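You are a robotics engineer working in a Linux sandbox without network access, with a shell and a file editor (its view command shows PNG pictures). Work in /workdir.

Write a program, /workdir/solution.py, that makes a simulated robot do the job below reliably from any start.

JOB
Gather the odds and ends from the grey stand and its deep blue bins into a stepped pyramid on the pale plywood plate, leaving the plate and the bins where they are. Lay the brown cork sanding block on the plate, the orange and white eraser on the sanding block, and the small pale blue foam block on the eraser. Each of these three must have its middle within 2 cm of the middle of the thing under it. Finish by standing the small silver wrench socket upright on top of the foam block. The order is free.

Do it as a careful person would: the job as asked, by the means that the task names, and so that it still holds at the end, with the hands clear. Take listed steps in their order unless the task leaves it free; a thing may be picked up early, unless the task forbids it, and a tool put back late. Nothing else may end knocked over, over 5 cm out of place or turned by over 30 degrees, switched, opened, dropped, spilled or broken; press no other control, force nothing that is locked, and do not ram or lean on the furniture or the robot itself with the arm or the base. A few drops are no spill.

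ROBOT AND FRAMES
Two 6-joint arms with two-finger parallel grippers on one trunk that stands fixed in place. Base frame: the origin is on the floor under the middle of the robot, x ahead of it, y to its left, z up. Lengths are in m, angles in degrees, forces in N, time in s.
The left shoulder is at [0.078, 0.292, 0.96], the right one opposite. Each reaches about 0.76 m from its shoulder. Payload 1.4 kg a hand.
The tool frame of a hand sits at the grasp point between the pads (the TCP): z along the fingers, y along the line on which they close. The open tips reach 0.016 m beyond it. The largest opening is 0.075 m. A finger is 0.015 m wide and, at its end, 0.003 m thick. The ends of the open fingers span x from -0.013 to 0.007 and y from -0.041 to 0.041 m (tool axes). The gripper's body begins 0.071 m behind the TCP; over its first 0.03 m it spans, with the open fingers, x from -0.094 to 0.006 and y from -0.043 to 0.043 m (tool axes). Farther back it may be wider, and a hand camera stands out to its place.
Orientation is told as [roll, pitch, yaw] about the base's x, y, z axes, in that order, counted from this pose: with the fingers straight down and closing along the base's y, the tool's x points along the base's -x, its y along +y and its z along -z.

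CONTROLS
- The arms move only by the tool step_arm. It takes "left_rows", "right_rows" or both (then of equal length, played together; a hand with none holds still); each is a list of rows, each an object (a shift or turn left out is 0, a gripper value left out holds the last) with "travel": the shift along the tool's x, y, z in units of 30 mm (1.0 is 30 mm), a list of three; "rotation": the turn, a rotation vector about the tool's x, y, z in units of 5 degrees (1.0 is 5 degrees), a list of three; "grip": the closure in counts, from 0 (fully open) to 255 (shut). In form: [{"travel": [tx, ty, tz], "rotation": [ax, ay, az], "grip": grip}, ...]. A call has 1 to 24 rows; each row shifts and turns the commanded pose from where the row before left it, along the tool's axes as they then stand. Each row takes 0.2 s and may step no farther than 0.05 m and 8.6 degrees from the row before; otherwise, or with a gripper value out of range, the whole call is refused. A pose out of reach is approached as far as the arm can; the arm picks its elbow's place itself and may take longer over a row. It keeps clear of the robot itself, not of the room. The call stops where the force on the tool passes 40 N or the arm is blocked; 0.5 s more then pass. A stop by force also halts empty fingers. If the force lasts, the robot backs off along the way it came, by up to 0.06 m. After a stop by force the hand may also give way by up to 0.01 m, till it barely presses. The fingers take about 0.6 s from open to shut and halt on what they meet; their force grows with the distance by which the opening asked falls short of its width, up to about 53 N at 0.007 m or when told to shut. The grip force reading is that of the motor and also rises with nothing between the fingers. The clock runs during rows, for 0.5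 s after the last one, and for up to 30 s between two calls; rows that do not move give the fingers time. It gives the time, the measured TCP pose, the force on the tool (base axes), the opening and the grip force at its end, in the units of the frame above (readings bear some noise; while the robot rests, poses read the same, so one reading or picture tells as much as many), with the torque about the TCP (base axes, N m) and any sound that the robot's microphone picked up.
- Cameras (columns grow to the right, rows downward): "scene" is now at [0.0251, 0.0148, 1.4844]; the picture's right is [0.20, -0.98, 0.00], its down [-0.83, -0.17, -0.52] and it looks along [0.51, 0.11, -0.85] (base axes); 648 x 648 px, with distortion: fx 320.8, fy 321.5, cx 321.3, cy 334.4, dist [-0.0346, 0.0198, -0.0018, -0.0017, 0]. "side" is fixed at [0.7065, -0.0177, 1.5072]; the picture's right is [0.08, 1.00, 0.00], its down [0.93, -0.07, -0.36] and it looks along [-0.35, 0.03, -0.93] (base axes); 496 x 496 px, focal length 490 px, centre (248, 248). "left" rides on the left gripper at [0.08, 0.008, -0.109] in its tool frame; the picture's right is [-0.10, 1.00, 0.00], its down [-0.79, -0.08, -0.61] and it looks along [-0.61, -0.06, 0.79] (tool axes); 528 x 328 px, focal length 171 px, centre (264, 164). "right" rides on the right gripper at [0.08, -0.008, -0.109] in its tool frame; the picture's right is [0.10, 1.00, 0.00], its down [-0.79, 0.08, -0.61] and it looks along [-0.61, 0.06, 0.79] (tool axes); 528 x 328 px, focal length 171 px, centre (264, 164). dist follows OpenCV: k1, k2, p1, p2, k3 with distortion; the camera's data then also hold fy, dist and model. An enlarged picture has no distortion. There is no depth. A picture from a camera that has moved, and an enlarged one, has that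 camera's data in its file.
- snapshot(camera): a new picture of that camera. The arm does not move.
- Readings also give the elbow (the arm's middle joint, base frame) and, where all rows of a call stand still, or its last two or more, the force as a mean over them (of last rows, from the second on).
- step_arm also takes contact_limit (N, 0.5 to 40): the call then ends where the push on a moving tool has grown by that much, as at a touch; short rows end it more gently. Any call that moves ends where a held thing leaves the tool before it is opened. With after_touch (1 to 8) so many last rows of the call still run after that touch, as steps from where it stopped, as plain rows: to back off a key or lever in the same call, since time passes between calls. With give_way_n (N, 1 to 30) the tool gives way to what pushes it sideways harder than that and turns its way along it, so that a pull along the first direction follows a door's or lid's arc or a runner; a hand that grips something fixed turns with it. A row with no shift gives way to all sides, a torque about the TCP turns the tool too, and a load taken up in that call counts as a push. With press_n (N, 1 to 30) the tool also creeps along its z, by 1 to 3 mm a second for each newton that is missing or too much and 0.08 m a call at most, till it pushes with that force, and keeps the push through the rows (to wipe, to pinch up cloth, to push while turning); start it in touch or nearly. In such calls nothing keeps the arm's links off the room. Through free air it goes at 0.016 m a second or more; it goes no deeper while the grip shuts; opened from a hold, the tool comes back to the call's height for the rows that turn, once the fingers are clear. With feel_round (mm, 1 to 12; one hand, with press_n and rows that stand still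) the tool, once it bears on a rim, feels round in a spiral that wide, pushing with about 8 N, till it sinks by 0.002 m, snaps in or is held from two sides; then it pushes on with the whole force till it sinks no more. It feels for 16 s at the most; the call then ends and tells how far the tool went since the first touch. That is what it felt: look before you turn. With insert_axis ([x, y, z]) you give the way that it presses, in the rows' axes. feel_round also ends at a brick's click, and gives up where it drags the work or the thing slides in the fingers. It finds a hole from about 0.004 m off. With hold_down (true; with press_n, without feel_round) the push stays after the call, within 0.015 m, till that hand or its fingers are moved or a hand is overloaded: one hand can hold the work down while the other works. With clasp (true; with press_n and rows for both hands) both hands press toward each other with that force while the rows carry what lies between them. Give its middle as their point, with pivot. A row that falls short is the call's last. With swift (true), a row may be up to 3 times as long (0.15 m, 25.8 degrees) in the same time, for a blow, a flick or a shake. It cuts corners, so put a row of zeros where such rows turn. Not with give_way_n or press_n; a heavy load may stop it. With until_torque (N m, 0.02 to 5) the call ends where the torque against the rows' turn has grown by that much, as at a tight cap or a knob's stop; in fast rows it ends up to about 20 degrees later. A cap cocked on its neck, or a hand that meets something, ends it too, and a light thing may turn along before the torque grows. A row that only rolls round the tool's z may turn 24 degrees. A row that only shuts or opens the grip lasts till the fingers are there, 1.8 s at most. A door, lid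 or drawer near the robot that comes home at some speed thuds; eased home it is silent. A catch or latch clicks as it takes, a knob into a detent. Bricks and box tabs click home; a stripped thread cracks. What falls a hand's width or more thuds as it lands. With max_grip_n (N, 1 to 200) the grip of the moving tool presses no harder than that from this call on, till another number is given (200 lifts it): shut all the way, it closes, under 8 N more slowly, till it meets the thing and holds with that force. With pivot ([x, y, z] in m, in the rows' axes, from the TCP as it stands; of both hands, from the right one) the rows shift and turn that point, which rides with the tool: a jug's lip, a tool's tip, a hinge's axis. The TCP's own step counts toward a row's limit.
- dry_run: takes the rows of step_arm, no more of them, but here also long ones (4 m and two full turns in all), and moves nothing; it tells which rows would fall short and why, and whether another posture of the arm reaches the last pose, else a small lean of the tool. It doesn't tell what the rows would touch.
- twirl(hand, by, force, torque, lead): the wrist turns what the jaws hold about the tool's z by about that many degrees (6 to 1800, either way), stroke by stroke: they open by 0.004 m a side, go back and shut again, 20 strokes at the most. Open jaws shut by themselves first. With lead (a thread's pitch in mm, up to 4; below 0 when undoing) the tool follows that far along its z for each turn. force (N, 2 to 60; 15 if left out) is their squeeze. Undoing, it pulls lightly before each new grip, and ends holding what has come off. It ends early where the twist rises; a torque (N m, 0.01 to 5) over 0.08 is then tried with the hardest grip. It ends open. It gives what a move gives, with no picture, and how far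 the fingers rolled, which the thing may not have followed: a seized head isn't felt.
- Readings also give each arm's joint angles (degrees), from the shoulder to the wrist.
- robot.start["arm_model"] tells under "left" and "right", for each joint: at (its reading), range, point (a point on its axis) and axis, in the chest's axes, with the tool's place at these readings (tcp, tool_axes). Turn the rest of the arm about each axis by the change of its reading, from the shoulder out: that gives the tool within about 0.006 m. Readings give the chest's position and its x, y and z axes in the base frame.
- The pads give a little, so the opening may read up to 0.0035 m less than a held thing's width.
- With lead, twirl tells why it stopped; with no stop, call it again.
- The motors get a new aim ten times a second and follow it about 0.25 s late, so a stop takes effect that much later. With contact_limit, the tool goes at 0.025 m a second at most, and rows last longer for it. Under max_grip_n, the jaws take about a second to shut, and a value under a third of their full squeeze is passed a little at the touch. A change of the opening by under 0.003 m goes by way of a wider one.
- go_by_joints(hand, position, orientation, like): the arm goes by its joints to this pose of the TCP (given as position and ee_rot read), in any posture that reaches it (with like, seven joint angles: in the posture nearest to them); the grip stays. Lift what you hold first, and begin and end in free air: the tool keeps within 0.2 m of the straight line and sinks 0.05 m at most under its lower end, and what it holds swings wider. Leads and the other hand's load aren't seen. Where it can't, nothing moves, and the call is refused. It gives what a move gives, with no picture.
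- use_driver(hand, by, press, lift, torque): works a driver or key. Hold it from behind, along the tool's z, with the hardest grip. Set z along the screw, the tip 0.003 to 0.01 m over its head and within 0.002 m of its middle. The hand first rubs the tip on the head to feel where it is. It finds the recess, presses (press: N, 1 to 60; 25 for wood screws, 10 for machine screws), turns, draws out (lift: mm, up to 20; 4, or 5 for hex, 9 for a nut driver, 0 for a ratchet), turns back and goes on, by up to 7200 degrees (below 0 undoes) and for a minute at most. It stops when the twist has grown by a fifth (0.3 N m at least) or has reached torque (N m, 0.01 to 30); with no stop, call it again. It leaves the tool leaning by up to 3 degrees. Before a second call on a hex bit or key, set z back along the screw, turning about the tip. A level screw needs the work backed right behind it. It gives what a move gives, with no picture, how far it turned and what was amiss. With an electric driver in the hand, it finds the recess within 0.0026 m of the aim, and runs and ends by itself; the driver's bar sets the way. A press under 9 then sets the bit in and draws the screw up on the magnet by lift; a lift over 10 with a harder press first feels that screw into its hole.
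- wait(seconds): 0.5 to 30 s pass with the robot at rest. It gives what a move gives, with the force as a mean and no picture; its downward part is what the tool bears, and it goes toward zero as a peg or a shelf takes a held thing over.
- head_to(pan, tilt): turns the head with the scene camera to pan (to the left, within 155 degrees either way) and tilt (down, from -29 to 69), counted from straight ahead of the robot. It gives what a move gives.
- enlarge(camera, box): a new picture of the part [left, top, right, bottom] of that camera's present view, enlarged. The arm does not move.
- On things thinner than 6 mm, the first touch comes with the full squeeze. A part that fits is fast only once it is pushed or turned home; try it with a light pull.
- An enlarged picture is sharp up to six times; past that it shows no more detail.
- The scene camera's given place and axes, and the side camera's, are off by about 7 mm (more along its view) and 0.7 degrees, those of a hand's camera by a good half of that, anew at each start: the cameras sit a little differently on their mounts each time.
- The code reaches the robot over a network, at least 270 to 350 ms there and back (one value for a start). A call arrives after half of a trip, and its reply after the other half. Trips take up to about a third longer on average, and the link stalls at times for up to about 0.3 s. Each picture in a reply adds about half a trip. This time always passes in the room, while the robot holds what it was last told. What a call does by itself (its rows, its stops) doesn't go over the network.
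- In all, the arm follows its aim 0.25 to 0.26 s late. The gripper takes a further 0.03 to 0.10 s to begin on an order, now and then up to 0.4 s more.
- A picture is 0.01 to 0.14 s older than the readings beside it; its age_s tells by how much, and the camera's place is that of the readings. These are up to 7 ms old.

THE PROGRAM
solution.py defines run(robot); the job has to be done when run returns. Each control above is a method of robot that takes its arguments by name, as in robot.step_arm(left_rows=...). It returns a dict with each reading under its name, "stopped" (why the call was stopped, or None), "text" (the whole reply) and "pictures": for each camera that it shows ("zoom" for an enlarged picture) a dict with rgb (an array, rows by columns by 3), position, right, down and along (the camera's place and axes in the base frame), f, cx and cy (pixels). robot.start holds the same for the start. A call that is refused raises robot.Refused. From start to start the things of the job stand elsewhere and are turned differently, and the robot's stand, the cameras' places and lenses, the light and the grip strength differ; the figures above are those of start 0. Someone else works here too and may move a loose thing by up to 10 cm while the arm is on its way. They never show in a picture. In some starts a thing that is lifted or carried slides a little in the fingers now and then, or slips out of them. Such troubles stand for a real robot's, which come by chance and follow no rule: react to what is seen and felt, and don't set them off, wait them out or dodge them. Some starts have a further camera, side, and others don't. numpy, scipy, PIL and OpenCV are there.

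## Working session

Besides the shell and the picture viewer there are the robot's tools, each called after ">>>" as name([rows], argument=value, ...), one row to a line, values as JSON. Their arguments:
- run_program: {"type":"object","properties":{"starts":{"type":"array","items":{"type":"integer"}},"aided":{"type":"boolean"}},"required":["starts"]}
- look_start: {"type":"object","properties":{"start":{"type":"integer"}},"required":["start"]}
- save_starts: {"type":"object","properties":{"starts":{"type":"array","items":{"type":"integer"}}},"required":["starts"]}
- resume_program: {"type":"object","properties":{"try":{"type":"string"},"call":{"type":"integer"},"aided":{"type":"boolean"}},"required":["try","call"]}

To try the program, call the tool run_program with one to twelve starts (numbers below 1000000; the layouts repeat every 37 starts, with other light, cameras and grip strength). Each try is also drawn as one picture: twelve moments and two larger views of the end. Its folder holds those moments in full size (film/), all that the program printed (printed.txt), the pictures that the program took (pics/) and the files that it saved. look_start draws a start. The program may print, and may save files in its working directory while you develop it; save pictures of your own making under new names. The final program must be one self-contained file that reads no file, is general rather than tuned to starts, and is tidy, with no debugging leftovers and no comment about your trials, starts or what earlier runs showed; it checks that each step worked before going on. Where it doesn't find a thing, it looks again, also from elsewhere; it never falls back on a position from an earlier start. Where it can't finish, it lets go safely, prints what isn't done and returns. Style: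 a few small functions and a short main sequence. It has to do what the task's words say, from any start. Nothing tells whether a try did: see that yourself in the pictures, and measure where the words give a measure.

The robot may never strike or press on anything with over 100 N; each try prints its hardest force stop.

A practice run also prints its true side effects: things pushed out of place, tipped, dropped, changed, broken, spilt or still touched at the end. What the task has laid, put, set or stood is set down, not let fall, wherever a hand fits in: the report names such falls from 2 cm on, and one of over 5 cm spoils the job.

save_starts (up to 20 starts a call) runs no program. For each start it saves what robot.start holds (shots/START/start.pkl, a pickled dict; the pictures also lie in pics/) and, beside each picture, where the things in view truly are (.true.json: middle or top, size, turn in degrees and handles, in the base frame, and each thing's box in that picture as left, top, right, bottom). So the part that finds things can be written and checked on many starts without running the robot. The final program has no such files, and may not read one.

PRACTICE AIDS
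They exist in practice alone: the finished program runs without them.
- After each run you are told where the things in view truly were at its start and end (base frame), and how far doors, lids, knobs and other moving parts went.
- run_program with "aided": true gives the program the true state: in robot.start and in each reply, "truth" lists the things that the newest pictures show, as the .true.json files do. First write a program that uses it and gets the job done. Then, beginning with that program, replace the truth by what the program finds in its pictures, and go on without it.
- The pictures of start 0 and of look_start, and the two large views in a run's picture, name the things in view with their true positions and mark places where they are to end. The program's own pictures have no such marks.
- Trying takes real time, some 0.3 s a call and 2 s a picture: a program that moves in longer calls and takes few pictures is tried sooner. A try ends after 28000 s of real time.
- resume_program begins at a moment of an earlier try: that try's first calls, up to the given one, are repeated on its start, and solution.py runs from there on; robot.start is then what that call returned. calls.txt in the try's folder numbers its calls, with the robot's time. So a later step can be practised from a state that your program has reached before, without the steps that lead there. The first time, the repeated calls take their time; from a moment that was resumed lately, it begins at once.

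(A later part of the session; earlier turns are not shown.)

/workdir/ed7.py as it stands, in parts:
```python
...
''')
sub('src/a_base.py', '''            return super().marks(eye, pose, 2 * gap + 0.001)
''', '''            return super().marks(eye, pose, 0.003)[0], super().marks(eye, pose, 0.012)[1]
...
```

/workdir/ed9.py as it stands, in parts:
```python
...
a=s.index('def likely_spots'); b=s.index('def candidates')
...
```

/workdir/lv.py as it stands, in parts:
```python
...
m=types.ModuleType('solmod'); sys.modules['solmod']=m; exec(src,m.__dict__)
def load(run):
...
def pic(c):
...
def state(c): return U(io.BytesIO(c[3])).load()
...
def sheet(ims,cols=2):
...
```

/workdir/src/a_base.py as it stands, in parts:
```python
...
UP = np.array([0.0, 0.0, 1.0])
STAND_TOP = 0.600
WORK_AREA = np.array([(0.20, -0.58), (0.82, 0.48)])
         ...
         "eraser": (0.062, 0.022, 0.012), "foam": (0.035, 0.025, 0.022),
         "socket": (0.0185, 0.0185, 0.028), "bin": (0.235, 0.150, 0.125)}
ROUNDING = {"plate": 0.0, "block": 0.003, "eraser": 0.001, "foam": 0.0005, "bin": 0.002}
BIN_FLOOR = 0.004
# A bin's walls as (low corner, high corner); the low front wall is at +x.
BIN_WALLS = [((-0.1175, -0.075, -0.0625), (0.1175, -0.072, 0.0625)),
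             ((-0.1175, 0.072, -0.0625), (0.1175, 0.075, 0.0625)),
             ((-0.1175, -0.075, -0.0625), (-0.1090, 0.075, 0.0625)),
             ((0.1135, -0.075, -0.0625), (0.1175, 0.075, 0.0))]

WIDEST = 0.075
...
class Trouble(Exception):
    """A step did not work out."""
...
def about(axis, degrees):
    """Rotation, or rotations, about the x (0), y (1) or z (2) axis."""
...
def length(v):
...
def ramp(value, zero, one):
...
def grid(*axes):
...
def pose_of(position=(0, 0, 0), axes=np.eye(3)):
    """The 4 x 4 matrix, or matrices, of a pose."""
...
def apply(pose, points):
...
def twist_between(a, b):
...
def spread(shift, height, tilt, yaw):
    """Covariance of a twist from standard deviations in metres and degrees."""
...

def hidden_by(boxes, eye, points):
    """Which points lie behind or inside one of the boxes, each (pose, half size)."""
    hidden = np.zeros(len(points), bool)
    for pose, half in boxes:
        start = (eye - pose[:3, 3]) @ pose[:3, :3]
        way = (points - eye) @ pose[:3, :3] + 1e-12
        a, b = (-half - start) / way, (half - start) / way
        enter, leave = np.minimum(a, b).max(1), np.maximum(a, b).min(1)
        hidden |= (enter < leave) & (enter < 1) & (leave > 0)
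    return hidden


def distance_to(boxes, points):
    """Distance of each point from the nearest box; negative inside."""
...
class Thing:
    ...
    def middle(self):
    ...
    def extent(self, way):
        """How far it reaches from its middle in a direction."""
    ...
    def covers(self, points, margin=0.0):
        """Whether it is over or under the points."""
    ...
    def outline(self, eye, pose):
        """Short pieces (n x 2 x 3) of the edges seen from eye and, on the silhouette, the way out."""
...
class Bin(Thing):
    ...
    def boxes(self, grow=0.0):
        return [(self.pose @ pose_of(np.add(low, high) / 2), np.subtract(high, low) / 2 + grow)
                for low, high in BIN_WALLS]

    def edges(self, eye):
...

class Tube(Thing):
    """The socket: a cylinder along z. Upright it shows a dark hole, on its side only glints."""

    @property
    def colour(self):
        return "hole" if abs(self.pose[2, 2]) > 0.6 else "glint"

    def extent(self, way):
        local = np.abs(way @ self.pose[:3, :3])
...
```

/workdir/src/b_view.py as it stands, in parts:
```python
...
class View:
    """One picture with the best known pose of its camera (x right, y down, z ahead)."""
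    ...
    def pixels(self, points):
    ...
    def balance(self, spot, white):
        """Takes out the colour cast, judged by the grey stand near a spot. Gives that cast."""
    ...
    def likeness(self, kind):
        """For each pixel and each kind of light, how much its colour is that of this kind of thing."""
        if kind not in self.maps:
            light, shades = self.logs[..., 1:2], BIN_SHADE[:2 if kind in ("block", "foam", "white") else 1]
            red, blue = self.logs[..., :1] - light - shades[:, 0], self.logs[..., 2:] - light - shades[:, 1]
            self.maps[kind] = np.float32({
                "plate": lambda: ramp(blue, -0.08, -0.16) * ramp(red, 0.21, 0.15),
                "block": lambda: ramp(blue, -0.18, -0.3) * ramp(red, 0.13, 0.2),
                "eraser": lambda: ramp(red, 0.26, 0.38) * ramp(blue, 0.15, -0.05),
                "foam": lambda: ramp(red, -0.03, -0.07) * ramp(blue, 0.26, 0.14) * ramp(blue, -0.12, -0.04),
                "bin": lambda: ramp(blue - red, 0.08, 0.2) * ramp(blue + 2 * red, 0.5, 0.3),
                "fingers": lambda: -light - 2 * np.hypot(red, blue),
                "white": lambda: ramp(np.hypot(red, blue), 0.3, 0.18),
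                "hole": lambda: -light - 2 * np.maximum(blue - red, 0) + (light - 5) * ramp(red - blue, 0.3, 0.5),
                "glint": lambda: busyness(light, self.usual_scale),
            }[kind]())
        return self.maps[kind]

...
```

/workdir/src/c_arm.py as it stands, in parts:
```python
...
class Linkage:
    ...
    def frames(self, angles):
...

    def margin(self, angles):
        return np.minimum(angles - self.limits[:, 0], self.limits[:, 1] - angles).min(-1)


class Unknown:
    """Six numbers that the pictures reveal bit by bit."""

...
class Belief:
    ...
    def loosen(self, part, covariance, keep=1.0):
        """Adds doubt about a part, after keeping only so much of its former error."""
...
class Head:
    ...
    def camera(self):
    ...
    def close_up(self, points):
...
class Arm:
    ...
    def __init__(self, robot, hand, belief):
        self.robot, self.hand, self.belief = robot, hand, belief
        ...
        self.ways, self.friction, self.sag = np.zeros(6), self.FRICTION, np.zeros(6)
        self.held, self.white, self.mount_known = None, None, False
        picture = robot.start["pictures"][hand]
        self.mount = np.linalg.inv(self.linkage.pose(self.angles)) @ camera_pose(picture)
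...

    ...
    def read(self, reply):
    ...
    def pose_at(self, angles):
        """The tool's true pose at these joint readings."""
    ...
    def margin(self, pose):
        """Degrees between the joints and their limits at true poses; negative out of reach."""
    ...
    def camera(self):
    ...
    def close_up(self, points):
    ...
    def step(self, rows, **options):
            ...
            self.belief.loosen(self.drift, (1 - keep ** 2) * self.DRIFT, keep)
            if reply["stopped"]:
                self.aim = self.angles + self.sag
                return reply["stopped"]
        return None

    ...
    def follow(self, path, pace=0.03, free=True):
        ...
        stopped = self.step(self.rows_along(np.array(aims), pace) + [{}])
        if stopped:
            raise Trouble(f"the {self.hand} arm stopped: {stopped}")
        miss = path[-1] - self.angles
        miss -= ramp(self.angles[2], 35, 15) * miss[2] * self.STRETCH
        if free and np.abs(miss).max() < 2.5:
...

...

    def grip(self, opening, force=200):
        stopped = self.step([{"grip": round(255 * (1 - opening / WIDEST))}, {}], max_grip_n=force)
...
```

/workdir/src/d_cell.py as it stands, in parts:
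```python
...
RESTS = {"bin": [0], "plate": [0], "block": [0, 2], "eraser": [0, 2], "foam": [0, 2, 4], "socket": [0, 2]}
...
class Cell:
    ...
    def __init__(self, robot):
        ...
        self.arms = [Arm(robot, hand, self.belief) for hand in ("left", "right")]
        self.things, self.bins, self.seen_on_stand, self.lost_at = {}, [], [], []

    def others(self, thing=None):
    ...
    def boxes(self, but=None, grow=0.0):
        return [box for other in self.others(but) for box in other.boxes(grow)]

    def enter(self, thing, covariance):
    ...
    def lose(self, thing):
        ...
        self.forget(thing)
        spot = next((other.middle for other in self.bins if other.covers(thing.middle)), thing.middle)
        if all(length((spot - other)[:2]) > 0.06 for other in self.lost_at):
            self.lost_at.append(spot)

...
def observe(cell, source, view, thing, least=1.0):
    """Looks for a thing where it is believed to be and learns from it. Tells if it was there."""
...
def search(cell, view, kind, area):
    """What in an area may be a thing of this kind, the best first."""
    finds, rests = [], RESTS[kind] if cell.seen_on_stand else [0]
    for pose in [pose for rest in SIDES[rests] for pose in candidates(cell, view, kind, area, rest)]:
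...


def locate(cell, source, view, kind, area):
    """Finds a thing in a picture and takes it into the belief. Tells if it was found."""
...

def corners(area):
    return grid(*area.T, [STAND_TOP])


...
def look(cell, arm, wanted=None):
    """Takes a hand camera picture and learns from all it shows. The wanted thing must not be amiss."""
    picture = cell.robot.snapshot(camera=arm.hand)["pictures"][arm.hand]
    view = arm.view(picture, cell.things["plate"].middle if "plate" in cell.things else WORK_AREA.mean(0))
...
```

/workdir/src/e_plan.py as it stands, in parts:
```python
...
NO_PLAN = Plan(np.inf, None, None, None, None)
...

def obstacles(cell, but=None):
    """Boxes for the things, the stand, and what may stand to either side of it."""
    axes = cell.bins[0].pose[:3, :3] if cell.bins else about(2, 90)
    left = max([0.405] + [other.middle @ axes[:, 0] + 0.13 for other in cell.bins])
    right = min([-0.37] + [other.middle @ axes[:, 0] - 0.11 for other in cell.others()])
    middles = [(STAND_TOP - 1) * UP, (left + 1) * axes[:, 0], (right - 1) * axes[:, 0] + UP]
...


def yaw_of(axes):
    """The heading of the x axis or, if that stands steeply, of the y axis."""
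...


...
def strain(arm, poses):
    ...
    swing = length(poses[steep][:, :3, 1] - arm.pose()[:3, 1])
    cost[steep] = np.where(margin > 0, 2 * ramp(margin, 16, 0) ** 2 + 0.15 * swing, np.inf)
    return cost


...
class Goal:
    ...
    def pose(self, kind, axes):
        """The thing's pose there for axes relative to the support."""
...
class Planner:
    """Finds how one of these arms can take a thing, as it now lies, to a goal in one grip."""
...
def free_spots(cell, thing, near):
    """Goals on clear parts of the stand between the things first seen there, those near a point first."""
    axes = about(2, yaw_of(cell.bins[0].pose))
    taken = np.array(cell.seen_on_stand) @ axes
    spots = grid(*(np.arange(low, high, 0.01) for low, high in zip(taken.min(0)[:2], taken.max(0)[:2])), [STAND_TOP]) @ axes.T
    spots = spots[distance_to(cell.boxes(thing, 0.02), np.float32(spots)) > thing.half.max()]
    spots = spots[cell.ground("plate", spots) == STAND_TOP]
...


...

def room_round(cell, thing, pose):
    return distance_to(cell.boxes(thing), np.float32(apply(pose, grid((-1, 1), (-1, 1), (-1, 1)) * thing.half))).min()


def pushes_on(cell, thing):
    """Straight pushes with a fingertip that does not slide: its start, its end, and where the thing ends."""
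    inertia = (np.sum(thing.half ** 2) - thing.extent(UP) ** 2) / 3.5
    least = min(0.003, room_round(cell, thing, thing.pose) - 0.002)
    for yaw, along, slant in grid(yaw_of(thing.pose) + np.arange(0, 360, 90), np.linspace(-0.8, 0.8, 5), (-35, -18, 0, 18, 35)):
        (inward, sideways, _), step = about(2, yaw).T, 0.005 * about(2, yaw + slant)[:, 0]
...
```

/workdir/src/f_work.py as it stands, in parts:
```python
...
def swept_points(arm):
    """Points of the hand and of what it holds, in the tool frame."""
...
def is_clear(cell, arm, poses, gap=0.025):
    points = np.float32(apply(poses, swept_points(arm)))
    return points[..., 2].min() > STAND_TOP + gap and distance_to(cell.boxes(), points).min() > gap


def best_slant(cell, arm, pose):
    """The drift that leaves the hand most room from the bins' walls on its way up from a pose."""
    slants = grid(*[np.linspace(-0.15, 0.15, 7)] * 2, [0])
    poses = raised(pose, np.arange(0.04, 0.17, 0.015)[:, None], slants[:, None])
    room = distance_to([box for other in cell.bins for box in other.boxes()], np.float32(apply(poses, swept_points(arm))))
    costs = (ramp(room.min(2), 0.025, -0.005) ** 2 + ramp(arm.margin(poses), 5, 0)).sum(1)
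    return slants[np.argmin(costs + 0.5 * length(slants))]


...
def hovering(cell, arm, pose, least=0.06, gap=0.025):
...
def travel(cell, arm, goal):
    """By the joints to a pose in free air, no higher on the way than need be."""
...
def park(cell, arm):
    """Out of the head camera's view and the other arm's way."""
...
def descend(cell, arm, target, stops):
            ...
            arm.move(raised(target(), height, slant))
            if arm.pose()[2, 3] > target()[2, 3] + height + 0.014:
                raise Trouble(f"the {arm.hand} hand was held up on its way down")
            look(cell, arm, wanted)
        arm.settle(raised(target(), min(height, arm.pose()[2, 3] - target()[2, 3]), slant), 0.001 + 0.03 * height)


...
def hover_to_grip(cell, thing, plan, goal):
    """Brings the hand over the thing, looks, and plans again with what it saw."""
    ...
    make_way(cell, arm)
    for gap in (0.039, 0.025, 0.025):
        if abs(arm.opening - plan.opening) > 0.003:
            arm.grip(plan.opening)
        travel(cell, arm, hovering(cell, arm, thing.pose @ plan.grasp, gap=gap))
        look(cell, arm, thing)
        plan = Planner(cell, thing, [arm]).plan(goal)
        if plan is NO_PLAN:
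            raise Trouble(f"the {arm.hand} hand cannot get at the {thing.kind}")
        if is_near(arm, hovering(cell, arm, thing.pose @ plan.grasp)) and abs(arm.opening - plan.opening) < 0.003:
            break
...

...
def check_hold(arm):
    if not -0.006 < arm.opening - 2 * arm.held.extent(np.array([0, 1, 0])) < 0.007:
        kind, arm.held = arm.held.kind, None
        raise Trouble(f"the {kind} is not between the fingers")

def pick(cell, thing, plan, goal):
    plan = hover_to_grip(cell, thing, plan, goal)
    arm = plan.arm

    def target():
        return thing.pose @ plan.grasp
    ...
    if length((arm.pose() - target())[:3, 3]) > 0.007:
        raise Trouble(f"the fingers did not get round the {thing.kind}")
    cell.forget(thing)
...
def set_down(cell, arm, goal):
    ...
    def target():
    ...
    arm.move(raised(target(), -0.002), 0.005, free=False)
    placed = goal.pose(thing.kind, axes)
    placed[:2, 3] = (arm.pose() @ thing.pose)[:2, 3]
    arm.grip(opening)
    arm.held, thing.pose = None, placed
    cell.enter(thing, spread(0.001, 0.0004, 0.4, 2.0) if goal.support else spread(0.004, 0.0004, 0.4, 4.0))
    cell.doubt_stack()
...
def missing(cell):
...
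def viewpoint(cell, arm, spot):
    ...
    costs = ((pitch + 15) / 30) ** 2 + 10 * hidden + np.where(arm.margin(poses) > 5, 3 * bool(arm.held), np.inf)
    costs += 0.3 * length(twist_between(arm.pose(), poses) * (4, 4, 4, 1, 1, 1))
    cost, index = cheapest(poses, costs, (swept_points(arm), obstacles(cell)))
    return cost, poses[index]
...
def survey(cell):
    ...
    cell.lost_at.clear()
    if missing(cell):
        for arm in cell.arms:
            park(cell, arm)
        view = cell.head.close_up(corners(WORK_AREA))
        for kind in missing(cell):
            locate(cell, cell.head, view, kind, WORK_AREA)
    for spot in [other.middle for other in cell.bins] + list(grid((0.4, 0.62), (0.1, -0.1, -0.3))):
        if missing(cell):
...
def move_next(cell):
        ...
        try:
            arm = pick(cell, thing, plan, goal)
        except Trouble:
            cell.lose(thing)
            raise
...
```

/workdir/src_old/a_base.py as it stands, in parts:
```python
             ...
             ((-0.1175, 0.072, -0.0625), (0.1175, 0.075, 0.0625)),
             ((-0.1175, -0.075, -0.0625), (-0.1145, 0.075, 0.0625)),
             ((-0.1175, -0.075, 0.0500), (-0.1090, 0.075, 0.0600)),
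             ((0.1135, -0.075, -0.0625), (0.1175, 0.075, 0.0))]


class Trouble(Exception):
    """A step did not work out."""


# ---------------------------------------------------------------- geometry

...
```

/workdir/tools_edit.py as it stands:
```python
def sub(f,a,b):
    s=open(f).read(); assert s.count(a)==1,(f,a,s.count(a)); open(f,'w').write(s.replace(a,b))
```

View /tmp/lv.png

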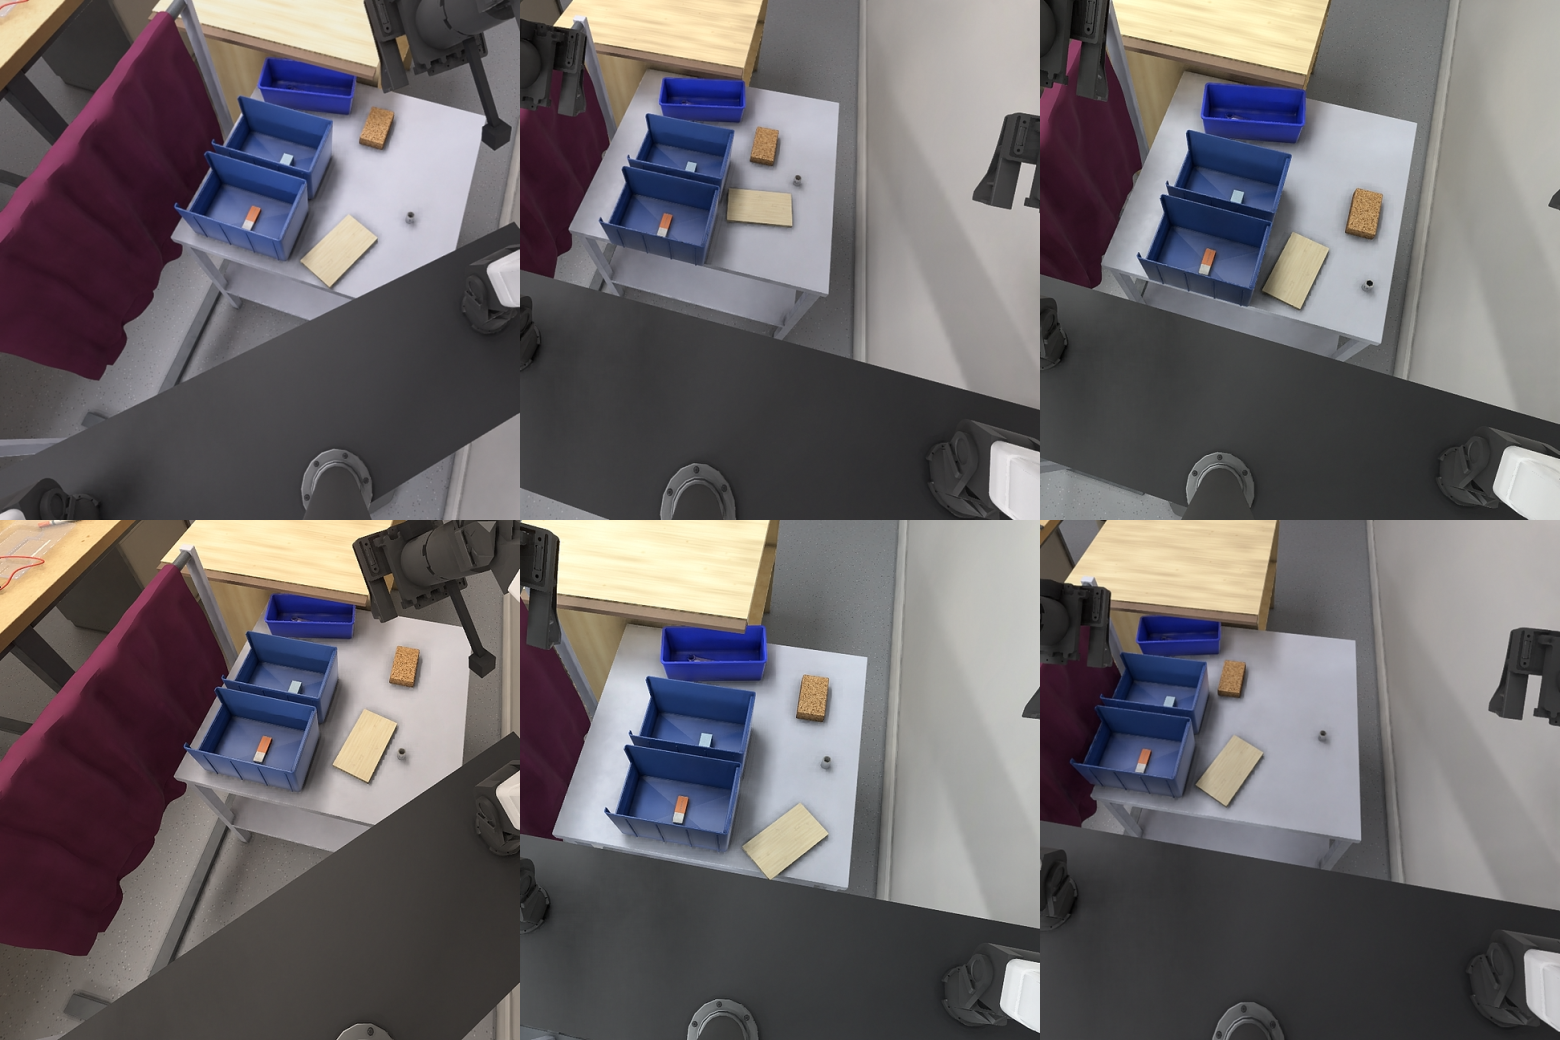

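```bash
cd /workdir; cp -r src src_v2; cat > ed10.py <<'E'
from tools_edit import sub
A,B,C,D,E,F=['src/'+n+'.py' for n in ('a_base','b_view','c_arm','d_cell','e_plan','f_work')]
sub(A,'''"bin": (0.235, 0.150, 0.125)}''','''"bin": (0.235, 0.150, 0.125), "stand": (0.60, 0.62, 0.0)}''')
sub(A,'''BIN_FLOOR = 0.004
# A bin's walls as (low corner, high corner); the low front wall is at +x.''','''BIN_FLOOR, BIN_WALL = 0.004, 0.003
# Boxes as (low corner, high corner). A bin's back wall has a ledge; its low front wall is at +x.''')
sub(A,'''             ((-0.1175, -0.075, -0.0625), (-0.1090, 0.075, 0.0625)),
             ((0.1135, -0.075, -0.0625), (0.1175, 0.075, 0.0))]
''','''             ((-0.1175, -0.075, -0.0625), (-0.1145, 0.075, 0.0625)),
             ((-0.1175, -0.075, 0.045), (-0.109, 0.075, 0.0625)),
             ((0.1135, -0.075, -0.0625), (0.1175, 0.075, 0.0))]
TRAY = ((0.155, -0.125, 0.0), (0.305, 0.135, 0.075))  # from the foot of the far bin
BENCH = ((0.195, -0.03, 0.0), (1.0, 0.5, 0.14))  # this and the next two from the middle of the stand
RACK = ((-0.8, 0.33, -0.6), (0.3, 1.0, 0.33))
WALL = ((-1.0, -1.5, -0.6), (1.0, -0.57, 1.5))
TRUNK = ((-0.5, -0.5, 0.0), (0.166, 0.5, 1.0))  # this and the next in the base frame
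BELOW = ((-1.0, -1.5, 0.0), (1.5, 1.5, STAND_TOP))
''')
sub(A,'''def hidden_by(boxes, eye, points):
    """Which points lie behind or inside one of the boxes, each (pose, half size)."""''','''def placed(pose, spans, grow=0.0):
    """Boxes, each (pose, half size), from their low and high corners in a frame."""
    return [(pose @ pose_of(np.add(low, high) / 2), np.subtract(high, low) / 2 + grow) for low, high in spans]


def hidden_by(boxes, eye, points):
    """Which points lie behind or inside one of the boxes."""''')
sub(A,'''        return [(self.pose @ pose_of(np.add(low, high) / 2), np.subtract(high, low) / 2 + grow)
                for low, high in BIN_WALLS]
''','''        return placed(self.pose, BIN_WALLS, grow)
''')
sub(A,'''class Tube(Thing):''','''class Stand(Thing):
    """The stand's top, known by its far right corner. Its boxes are the bench and the tray at its far side."""

    def __init__(self, bins):
        near, far = sorted((other.middle for other in bins), key=length)
        axes = about(2, np.degrees(np.arctan2(*(far - near)[1::-1])))
        super().__init__("stand", pose_of(axes @ (far @ axes[:, 0] + 0.02, 0.12, STAND_TOP), axes))
        self.far_bin = pose_of(np.r_[far[:2], STAND_TOP], axes)

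    def boxes(self, grow=0.0):
        return placed(self.pose, [BENCH], grow) + placed(self.far_bin, [TRAY], grow)

    def edges(self, eye):
        corner = self.half * (1, -1, 0)
        yield corner, corner - (0.35, 0, 0), np.array([0, -1, 0])
        yield corner, corner + (0, 0.17, 0), np.array([1, 0, 0])


class Tube(Thing):''')
sub(B,'''                "fingers": lambda:''','''                "stand": lambda: light - 2 * np.hypot(red, blue),
                "fingers": lambda:''')
sub(C,'''    def margin(self, angles):
        return np.minimum(angles - self.limits[:, 0], self.limits[:, 1] - angles).min(-1)
''','''    def margin(self, angles):
        """Degrees to the nearest limit. The wrist must also stay ahead of the trunk or above it."""
        wrist = self.frames(angles)[3][..., :3, 3] - TRUNK[1]
        return np.minimum(300 * np.maximum(wrist[..., 0] - 0.049, wrist[..., 2]),
                          np.minimum(angles - self.limits[:, 0], self.limits[:, 1] - angles).min(-1))
''')
sub(C,'''        self.held, self.white, self.mount_known = None, None, False
''','''        self.held, self.white, self.mount_known, self.snags = None, None, False, []
''')
sub(C,'''            if reply["stopped"]:
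                self.aim = self.angles + self.sag
                return reply["stopped"]
''','''            if reply["stopped"] or "out of reach" in reply["text"]:
                self.aim = self.angles + self.sag
                return reply["stopped"] or "out of reach"
''')
sub(C,'''        if stopped:
            raise Trouble(f"the {self.hand} arm stopped: {stopped}")
        miss = path[-1] - self.angles
''','''        goal = self.pose_at(path[-1])
        if stopped or (free and length((goal - self.pose())[:3, 3]) > 0.02):
            self.snags += [goal] * (not self.held or self.grips_load())
            raise Trouble(f"the {self.hand} arm stopped: {stopped or 'held up'}")
        miss = path[-1] - self.angles
''')
sub(C,'''    def grip(self, opening, force=200):''','''    def dread(self, poses):
        """Cost of poses that are like those which the hand has failed to get to."""
        cost = np.zeros(poses.shape[:-2])
        for snag in self.snags:
            apart = length((poses - snag)[..., :2, 3]) / 0.04, length(length((poses - snag)[..., :3, :3])) / 0.5
            cost += 2.5 * np.exp(-np.hypot(*apart) ** 2)
        return cost

    def grips_load(self):
        return -0.006 < self.opening - 2 * self.held.extent(np.array([0, 1, 0])) < 0.007

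    def grip(self, opening, force=200):''')
sub(D,'''        self.things, self.bins, self.seen_on_stand, self.lost_at = {}, [], [], []
''','''        self.things, self.bins, self.stand, self.lost_at = {}, [], None, []
        self.untouched = True
''')
sub(D,'''        return [box for other in self.others(but) for box in other.boxes(grow)]
''','''        return [box for other in [*self.others(), self.stand] if other not in (but, None) for box in other.boxes(grow)]

    def bounds(self):
        """Boxes for what hems the work in."""
        return placed(pose_of(), [BELOW, TRUNK]) + (placed(self.stand.pose, [RACK, WALL]) if self.stand else [])
''')
sub(D,'''        spot = next((other.middle for other in self.bins if other.covers(thing.middle)), thing.middle)
''','''        spot = thing.middle
        for other in self.bins:
            if other.covers(thing.middle):
                self.belief.loosen(other, spread(0.006, 0.0003, 0.2, 2.0))
                spot = other.middle
''')
sub(D,'''RESTS[kind] if cell.seen_on_stand else [0]''','''[0] if cell.untouched else RESTS[kind]''')
sub(D,'''def corners(area):''','''def locate_stand(cell, view):
    """The bins stand in a row along the stand, which tells where to look for its corner."""
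    cell.stand = Stand(cell.bins)
    cell.belief.loosen(cell.stand, spread(0.035, 0.0003, 0.1, 2.0))
    observe(cell, cell.head, view, cell.stand, 0.7)


def corners(area):''')
s=open(E).read(); i=s.index('def obstacles('); j=s.index('def yaw_of(')
s=s[:i]+'''def obstacles(cell, but=None):
    return cell.boxes(but) + cell.bounds()


'''+s[j:]; open(E,'w').write(s)
sub(E,'''2 * ramp(margin, 16, 0) ** 2 + 0.15 * swing, np.inf)''','''2 * ramp(margin, 16, 0) ** 2 + 0.15 * swing + arm.dread(poses[steep]), np.inf)''')
sub(E,'''    """Goals on clear parts of the stand between the things first seen there, those near a point first."""
    axes = about(2, yaw_of(cell.bins[0].pose))
    taken = np.array(cell.seen_on_stand) @ axes
    spots = grid(*(np.arange(low, high, 0.01) for low, high in zip(taken.min(0)[:2], taken.max(0)[:2])), [STAND_TOP]) @ axes.T
''','''    """Goals on clear parts of the stand, those near a point first."""
    spots = apply(cell.stand.pose, grid(*(np.arange(-reach, reach, 0.01) for reach in cell.stand.half[:2] - 0.07), [0]))
    spots[:, 2] = STAND_TOP
''')
sub(E,'''def room_round(cell, thing, pose):
    return distance_to(cell.boxes(thing), np.float32(apply(pose, grid((-1, 1), (-1, 1), (-1, 1)) * thing.half))).min()
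''','''def room_round(cell, thing, pose):
    """How far the thing at this pose is from the others, and from the walls of the bin that it is in."""
    points = np.float32(apply(pose, grid((-1, 1), (-1, 1), (-1, 1)) * thing.half))
    rooms = [distance_to(cell.boxes(thing), points)]
    for other in cell.bins:
        outside = distance_to([(other.pose, other.half + UP)], points)
        rooms.append(-outside - BIN_WALL if other.covers(thing.middle) else outside)
    return np.min(rooms)
''')
sub(F,'''    return points[..., 2].min() > STAND_TOP + gap and distance_to(cell.boxes(), points).min() > gap
''','''    return (points[..., 2].min() > STAND_TOP + gap and distance_to(cell.boxes(), points).min() > gap
            and distance_to(cell.bounds(), points).min() > 0)
''')
sub(F,'''    """The drift that leaves the hand most room from the bins' walls on its way up from a pose."""''','''    """The drift that leaves the hand most room from bins and furniture on its way up from a pose."""''')
sub(F,'''    room = distance_to([box for other in cell.bins for box in other.boxes()], np.float32(apply(poses, swept_points(arm))))
''','''    walls = [box for other in [*cell.bins, cell.stand] if other for box in other.boxes()] + cell.bounds()[1:]
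    room = distance_to(walls, np.float32(apply(poses, swept_points(arm))))
''')
sub(F,'''            if arm.pose()[2, 3] > target()[2, 3] + height + 0.014:
                raise Trouble(f"the {arm.hand} hand was held up on its way down")
''','')
sub(F,'''    for gap in (0.039, 0.025, 0.025):
        if abs(arm.opening - plan.opening) > 0.003:
            arm.grip(plan.opening)
        travel(cell, arm, hovering(cell, arm, thing.pose @ plan.grasp, gap=gap))
        look(cell, arm, thing)
        plan = Planner(cell, thing, [arm]).plan(goal)
        if plan is NO_PLAN:
            raise Trouble(f"the {arm.hand} hand cannot get at the {thing.kind}")
        if is_near''','''    for gap, last in ((0.039, False), (0.025, False), (0.025, True)):
        if abs(arm.opening - plan.opening) > 0.003:
            arm.grip(plan.opening)
        travel(cell, arm, hovering(cell, arm, thing.pose @ plan.grasp, gap=gap))
        look(cell, arm, thing)
        limit, plan = plan.cost + 3, plan if last else Planner(cell, thing, [arm]).plan(goal)
        if plan.cost > limit:
            raise Trouble(f"the {thing.kind} is harder to get at than it seemed")
        if is_near''')
sub(F,'''    if not -0.006 < arm.opening - 2 * arm.held.extent(np.array([0, 1, 0])) < 0.007:
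''','''    if not arm.grips_load():
''')
sub(F,'''def pick(cell, thing, plan, goal):
    plan = hover_to_grip(cell, thing, plan, goal)
    arm = plan.arm
''','''def pick(cell, thing, plan):
    arm = plan.arm
''')
sub(F,'''        raise Trouble(f"the fingers did not get round''','''        arm.snags.append(target())
        raise Trouble(f"the fingers did not get round''')
sub(F,'''    costs += 0.3 * length(twist_between(arm.pose(), poses) * (4, 4, 4, 1, 1, 1))
''','''    costs += 0.3 * length(twist_between(arm.pose(), poses) * (4, 4, 4, 1, 1, 1)) + arm.dread(poses)
''')
sub(F,'''    if missing(cell):
        for arm in cell.arms:
            park(cell, arm)
        view = cell.head.close_up(corners(WORK_AREA))
        for kind in missing(cell):
            locate(cell, cell.head, view, kind, WORK_AREA)
''','''    if missing(cell) or not cell.stand:
        for arm in cell.arms:
            park(cell, arm)
        view = cell.head.close_up(corners(WORK_AREA))
        for kind in missing(cell):
            locate(cell, cell.head, view, kind, WORK_AREA)
        if not cell.stand and "bin" not in missing(cell):
            locate_stand(cell, view)
''')
sub(F,'''    if missing(cell):
        raise Trouble("not found: " + ", ".join(missing(cell)))
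    cell.seen_on_stand += [thing.middle for thing in cell.others()]
''','''    if missing(cell) or not cell.stand:
        raise Trouble("not found: " + ", ".join(missing(cell) or ["stand"]))
    cell.untouched = False
''')
sub(F,'''        try:
            arm = pick(cell, thing, plan, goal)
''','''        plan = hover_to_grip(cell, thing, plan, goal)
        try:
            arm = pick(cell, thing, plan)
''')
sub(F,'''    placed = goal.pose(thing.kind, axes)
    placed[:2, 3] = (arm.pose() @ thing.pose)[:2, 3]
    arm.grip(opening)
    arm.held, thing.pose = None, placed
''','''    lying = goal.pose(thing.kind, axes)
    lying[:2, 3] = (arm.pose() @ thing.pose)[:2, 3]
    arm.grip(opening)
    arm.held, thing.pose = None, lying
''')
E
python ed10.py; cat > t21.py <<'E'
# stand fit on logged survey pictures
import sys,glob,pickle
from lv import *
np.set_printoptions(precision=3,suppress=True,linewidth=200)
ims=[]
for d in sorted(glob.glob('runs/01[024]_*')):
    calls,fits=pickle.load(open(d+'/log.pkl','rb'))
    n=next(n for n,c in enumerate(calls) if c[0]=='enlarge')
    try: cell=state(calls[n+1])
    except Exception as e: print(d,e); continue
    cell.stand=None
    if len(cell.bins)<2: print(d,'nobins'); continue
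    view=m.View(pic(calls[n]),cell.head.camera()); view.balance(np.array([.51,-.05]),None)
    g=m.Stand(cell.bins).pose; rec=[]
    old=m.fit
    def f(*a): r=old(*a); rec.append(r); return r
    m.fit=f; m.locate_stand(cell,view); m.fit=old
    tr={t['name']:t for t in calls[0][2]['truth']}; yaw=(tr['tubing bin']['yaw']+90)%180-90; A=m.about(2,yaw)
    sh=tr.get('maroon dust sheet'); off=(np.array(sh['own_corners'][0])@A)[:2]-(.621,.532) if sh else np.zeros(2)
    cam=np.mean([ (b.middle@A)[:2] for b in cell.bins],0)-np.mean([(np.array(tr[k]['centre'])@A)[:2] for k in ('tubing bin','spares bin')],0)
    print(d[5:],f'{rec[0].contrast:.2f} {rec[0].strength:.2f}','moved',((cell.stand.pose-g)[:3,3]@A)[:2],'room',(cell.stand.middle@A)[:2]-off-cam,f'yaw {m.yaw_of(cell.stand.pose)-yaw:.1f}','cam',cam)
    if d.endswith(('25','t7','24','t5','18','t3')):
        im=view.rgb[...,::-1].astype(np.uint8).copy()
        for e in view.pixels(cell.stand.outline(view.eye,cell.stand.pose)[0]): cv2.polylines(im,[np.int32(e*16)],False,(0,255,0),1,cv2.LINE_AA,4)
        for P,h in cell.stand.boxes()+cell.bounds()[2:3]:
            q=view.pixels(m.apply(P,np.array([(1,1,1),(1,-1,1),(-1,-1,1),(-1,1,1)])*h)); cv2.polylines(im,[np.int32(np.clip(q,-3000,3000)*16)],True,(0,0,255),1,cv2.LINE_AA,4)
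        ims.append(cv2.resize(im,(520,520),interpolation=cv2.INTER_AREA))
cv2.imwrite('/tmp/lv.png',sheet(ims[-6:],3)); print('ok')
E
python t21.py
```

```text
Traceback (most recent call last):
  File "/workdir/t21.py", line 13, in <module>
    view=m.View(pic(calls[n]),cell.head.camera()); view.balance(np.array([.51,-.05]),None)
                              ~~~~~~~~~~~~~~~~^^
  File "<string>", line 665, in camera
AttributeError: 'NoneType' object has no attribute 'start'
```

```bash
cd /workdir; sed -i "s/    cell.stand=None/    cell.stand=None; import types; cell.head.robot=types.SimpleNamespace(start={'pictures':calls[0][2]['pictures']})/" t21.py; python t21.py
```

```text
010_start0 0.68 0.69 moved [ 0.004 -0.015] room [0.58  0.109] yaw 0.7 cam [-0.01  0.  ]
010_start3 0.60 0.67 moved [ 0.01 -0.03] room [0.586 0.103] yaw -0.2 cam [-0.003 -0.016]
010_start5 0.65 0.71 moved [ 0.006 -0.015] room [0.584 0.106] yaw 0.3 cam [-0.003 -0.   ]
010_start7 0.90 0.62 moved [-0.002  0.046] room [0.576 0.154] yaw 1.0 cam [-0.018  0.014]
012_start11 0.65 0.71 moved [ 0.004 -0.017] room [0.581 0.108] yaw -0.3 cam [ 0.005 -0.009]
012_start12 0.63 0.69 moved [ 0.007 -0.016] room [0.583 0.105] yaw -0.1 cam [ 0.003 -0.004]
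012_start14 0.65 0.69 moved [ 0.009 -0.012] room [0.584 0.106] yaw -0.6 cam [ 0.015 -0.004]
012_start15 0.63 0.70 moved [ 0.035 -0.061] room [0.586 0.105] yaw 0.8 cam [-0.001  0.004]
012_start4 0.64 0.68 moved [ 0.007 -0.018] room [0.583 0.105] yaw -0.1 cam [ 0.006 -0.007]
012_start6 0.63 0.71 moved [ 0.004 -0.07 ] room [0.589 0.105] yaw 1.3 cam [-0.004  0.007]
012_start7 0.90 0.62 moved [-0.003  0.045] room [0.576 0.154] yaw 1.0 cam [-0.017  0.014]
012_start8 0.65 0.69 moved [ 0.007 -0.006] room [0.582 0.105] yaw -0.0 cam [0.    0.006]
014_start16 0.63 0.68 moved [ 0.008 -0.016] room [0.584 0.104] yaw -0.1 cam [ 0.003 -0.003]
014_start17 0.63 0.70 moved [ 0.038 -0.013] room [0.579 0.107] yaw -0.0 cam [ 0.002 -0.002]
014_start18 0.64 0.71 moved [ 0.002 -0.017] room [0.579 0.104] yaw -0.5 cam [-0.009 -0.008]
014_start19 0.66 0.70 moved [0.002 0.014] room [0.579 0.106] yaw -0.0 cam [0.01  0.028]
014_start20 0.67 0.68 moved [ 0.009 -0.006] room [0.583 0.104] yaw -0.7 cam [0.007 0.001]
014_start21 0.64 0.67 moved [ 0.002 -0.022] room [0.58  0.107] yaw 0.3 cam [-0.012 -0.007]
014_start22 0.63 0.67 moved [ 0.004 -0.023] room [0.581 0.104] yaw 0.6 cam [-0.015 -0.006]
014_start23 0.59 0.68 moved [ 0.005 -0.07 ] room [0.586 0.103] yaw 0.4 cam [ 0.003 -0.006]
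014_start24 0.63 0.69 moved [ 0.016 -0.032] room [0.593 0.099] yaw -0.3 cam [ 0.018 -0.014]
014_start25 0.83 0.70 moved [0.002 0.045] room [0.579 0.101] yaw 0.1 cam [0.003 0.012]
ok
```

View /tmp/lv.png

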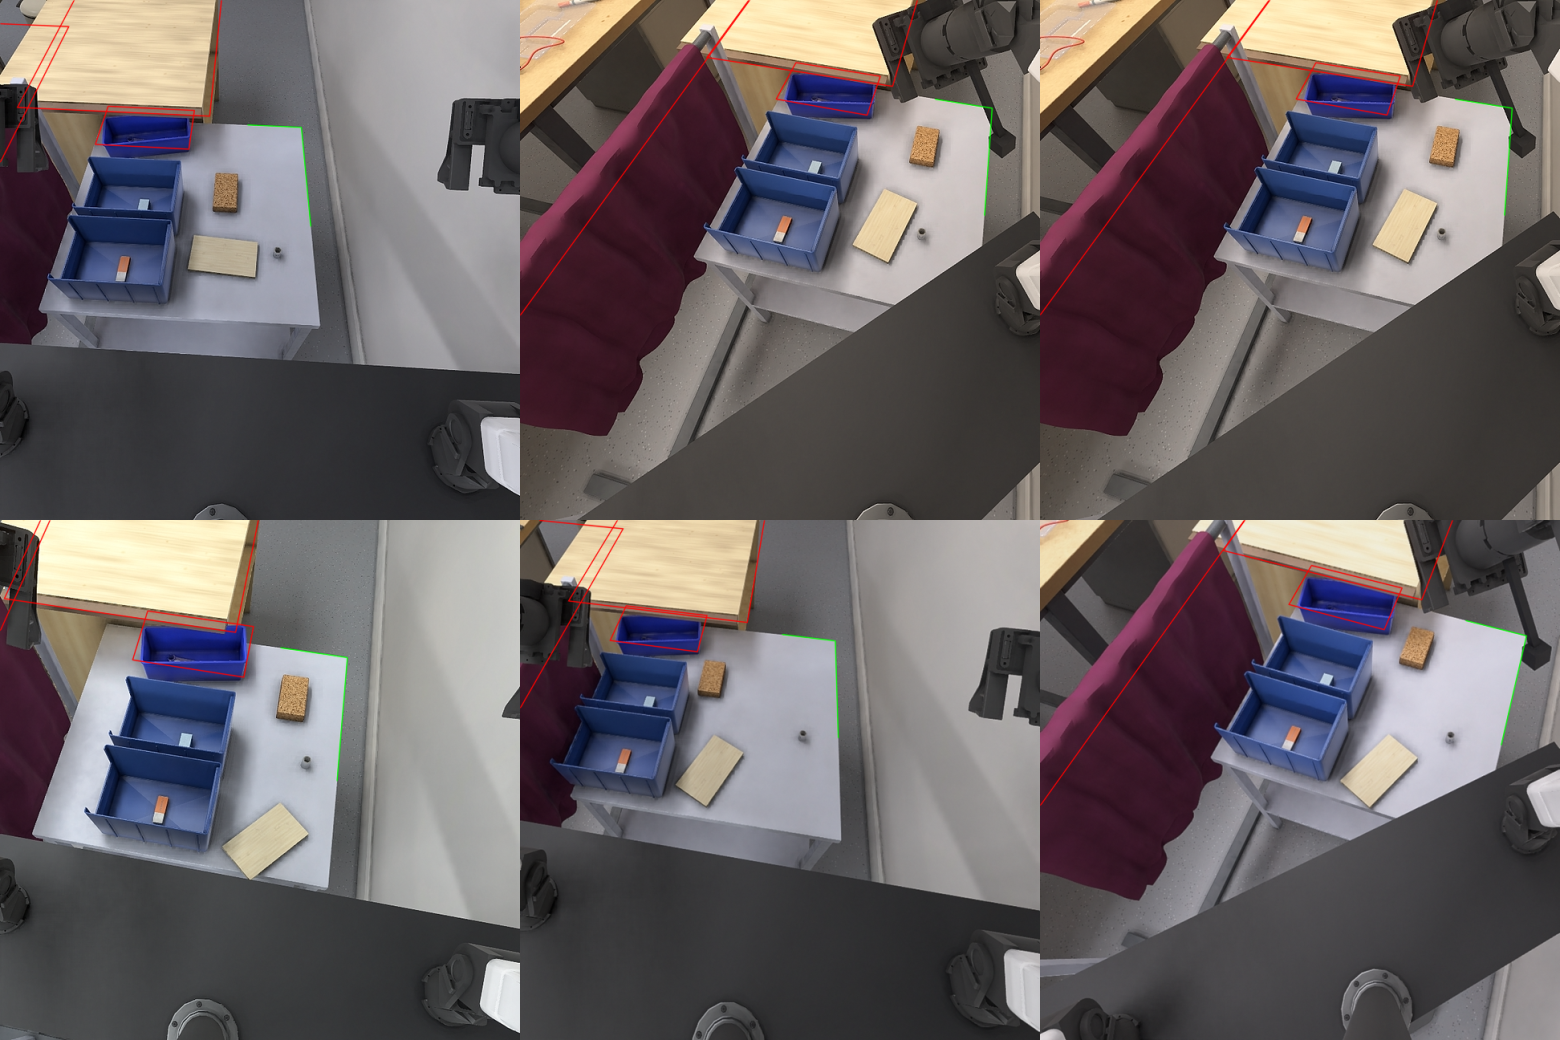

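```bash
cd /workdir; python - <<'E'
from tools_edit import sub
A='src/a_base.py'
sub(A,'"stand": (0.60, 0.62, 0.0)','"stand": (0.60, 0.64, 0.0)')
sub(A,'((0.155, -0.125, 0.0), (0.305, 0.135, 0.075))','((0.153, -0.125, 0.0), (0.305, 0.14, 0.075))')
sub(A,'BENCH = ((0.195, -0.03, 0.0)','BENCH = ((0.19, -0.025, 0.0)')
sub(A,'RACK = ((-0.8, 0.33, -0.6)','RACK = ((-0.8, 0.335, -0.6)')
sub(A,'far @ axes[:, 0] + 0.02, 0.12, STAND_TOP','far @ axes[:, 0] + 0.025, 0.11, STAND_TOP')
E
cat > t22.py <<'E'
# held things: list looks with a held thing
import sys,glob,pickle
from lv import *
np.set_printoptions(precision=1,suppress=True,linewidth=200)
out=[]
for d in sorted(glob.glob('runs/01[024]_*')):
    calls,fits=pickle.load(open(d+'/log.pkl','rb'))
    for n,c in enumerate(calls):
        if c[0]=='snapshot':
            cell=state(c); arm=next(a for a in cell.arms if a.hand==c[1]['camera'])
            if arm.held: out.append((d[5:],n,arm.held.kind,arm,c[2]['pictures'][arm.hand],cell.things['plate'].middle if 'plate' in cell.things else np.array([.5,0,.6]),{t['name']:t for t in c[2].get('truth') or []}))
pickle.dump(out,open('/tmp/held.pkl','wb')); print(len(out))
ims=[]; seen=set()
for d,n,k,arm,p,spot,tr in out:
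    if k=='eraser' and d not in seen and len(ims)<15:
        seen.add(d); p={**p,'rgb':cv2.imdecode(p['rgb'],1)}; v=arm.view(p,spot)
        im=p['rgb'][...,::-1].copy(); im[v.masked>0]=im[v.masked>0]//2+(0,0,60); K=3
        im=cv2.resize(im,None,fx=K,fy=K,interpolation=cv2.INTER_CUBIC)
        for e in v.pixels(arm.held.outline(v.eye,arm.held.pose)[0]): cv2.polylines(im,[np.int32(((e+.5)*K-.5)*16)],False,(0,255,0),1,cv2.LINE_AA,4)
        c=np.int32(v.pixels(arm.held.middle)*K); im=im[c[1]-150:c[1]+150,c[0]-150:c[0]+150]; cv2.putText(im,f'{d} {n}',(2,12),0,.45,(0,255,255)); ims.append(im)
cv2.imwrite('/tmp/lv.png',sheet(ims,5)); print('ok')
E
python t22.py
```

```text
228
ok
```

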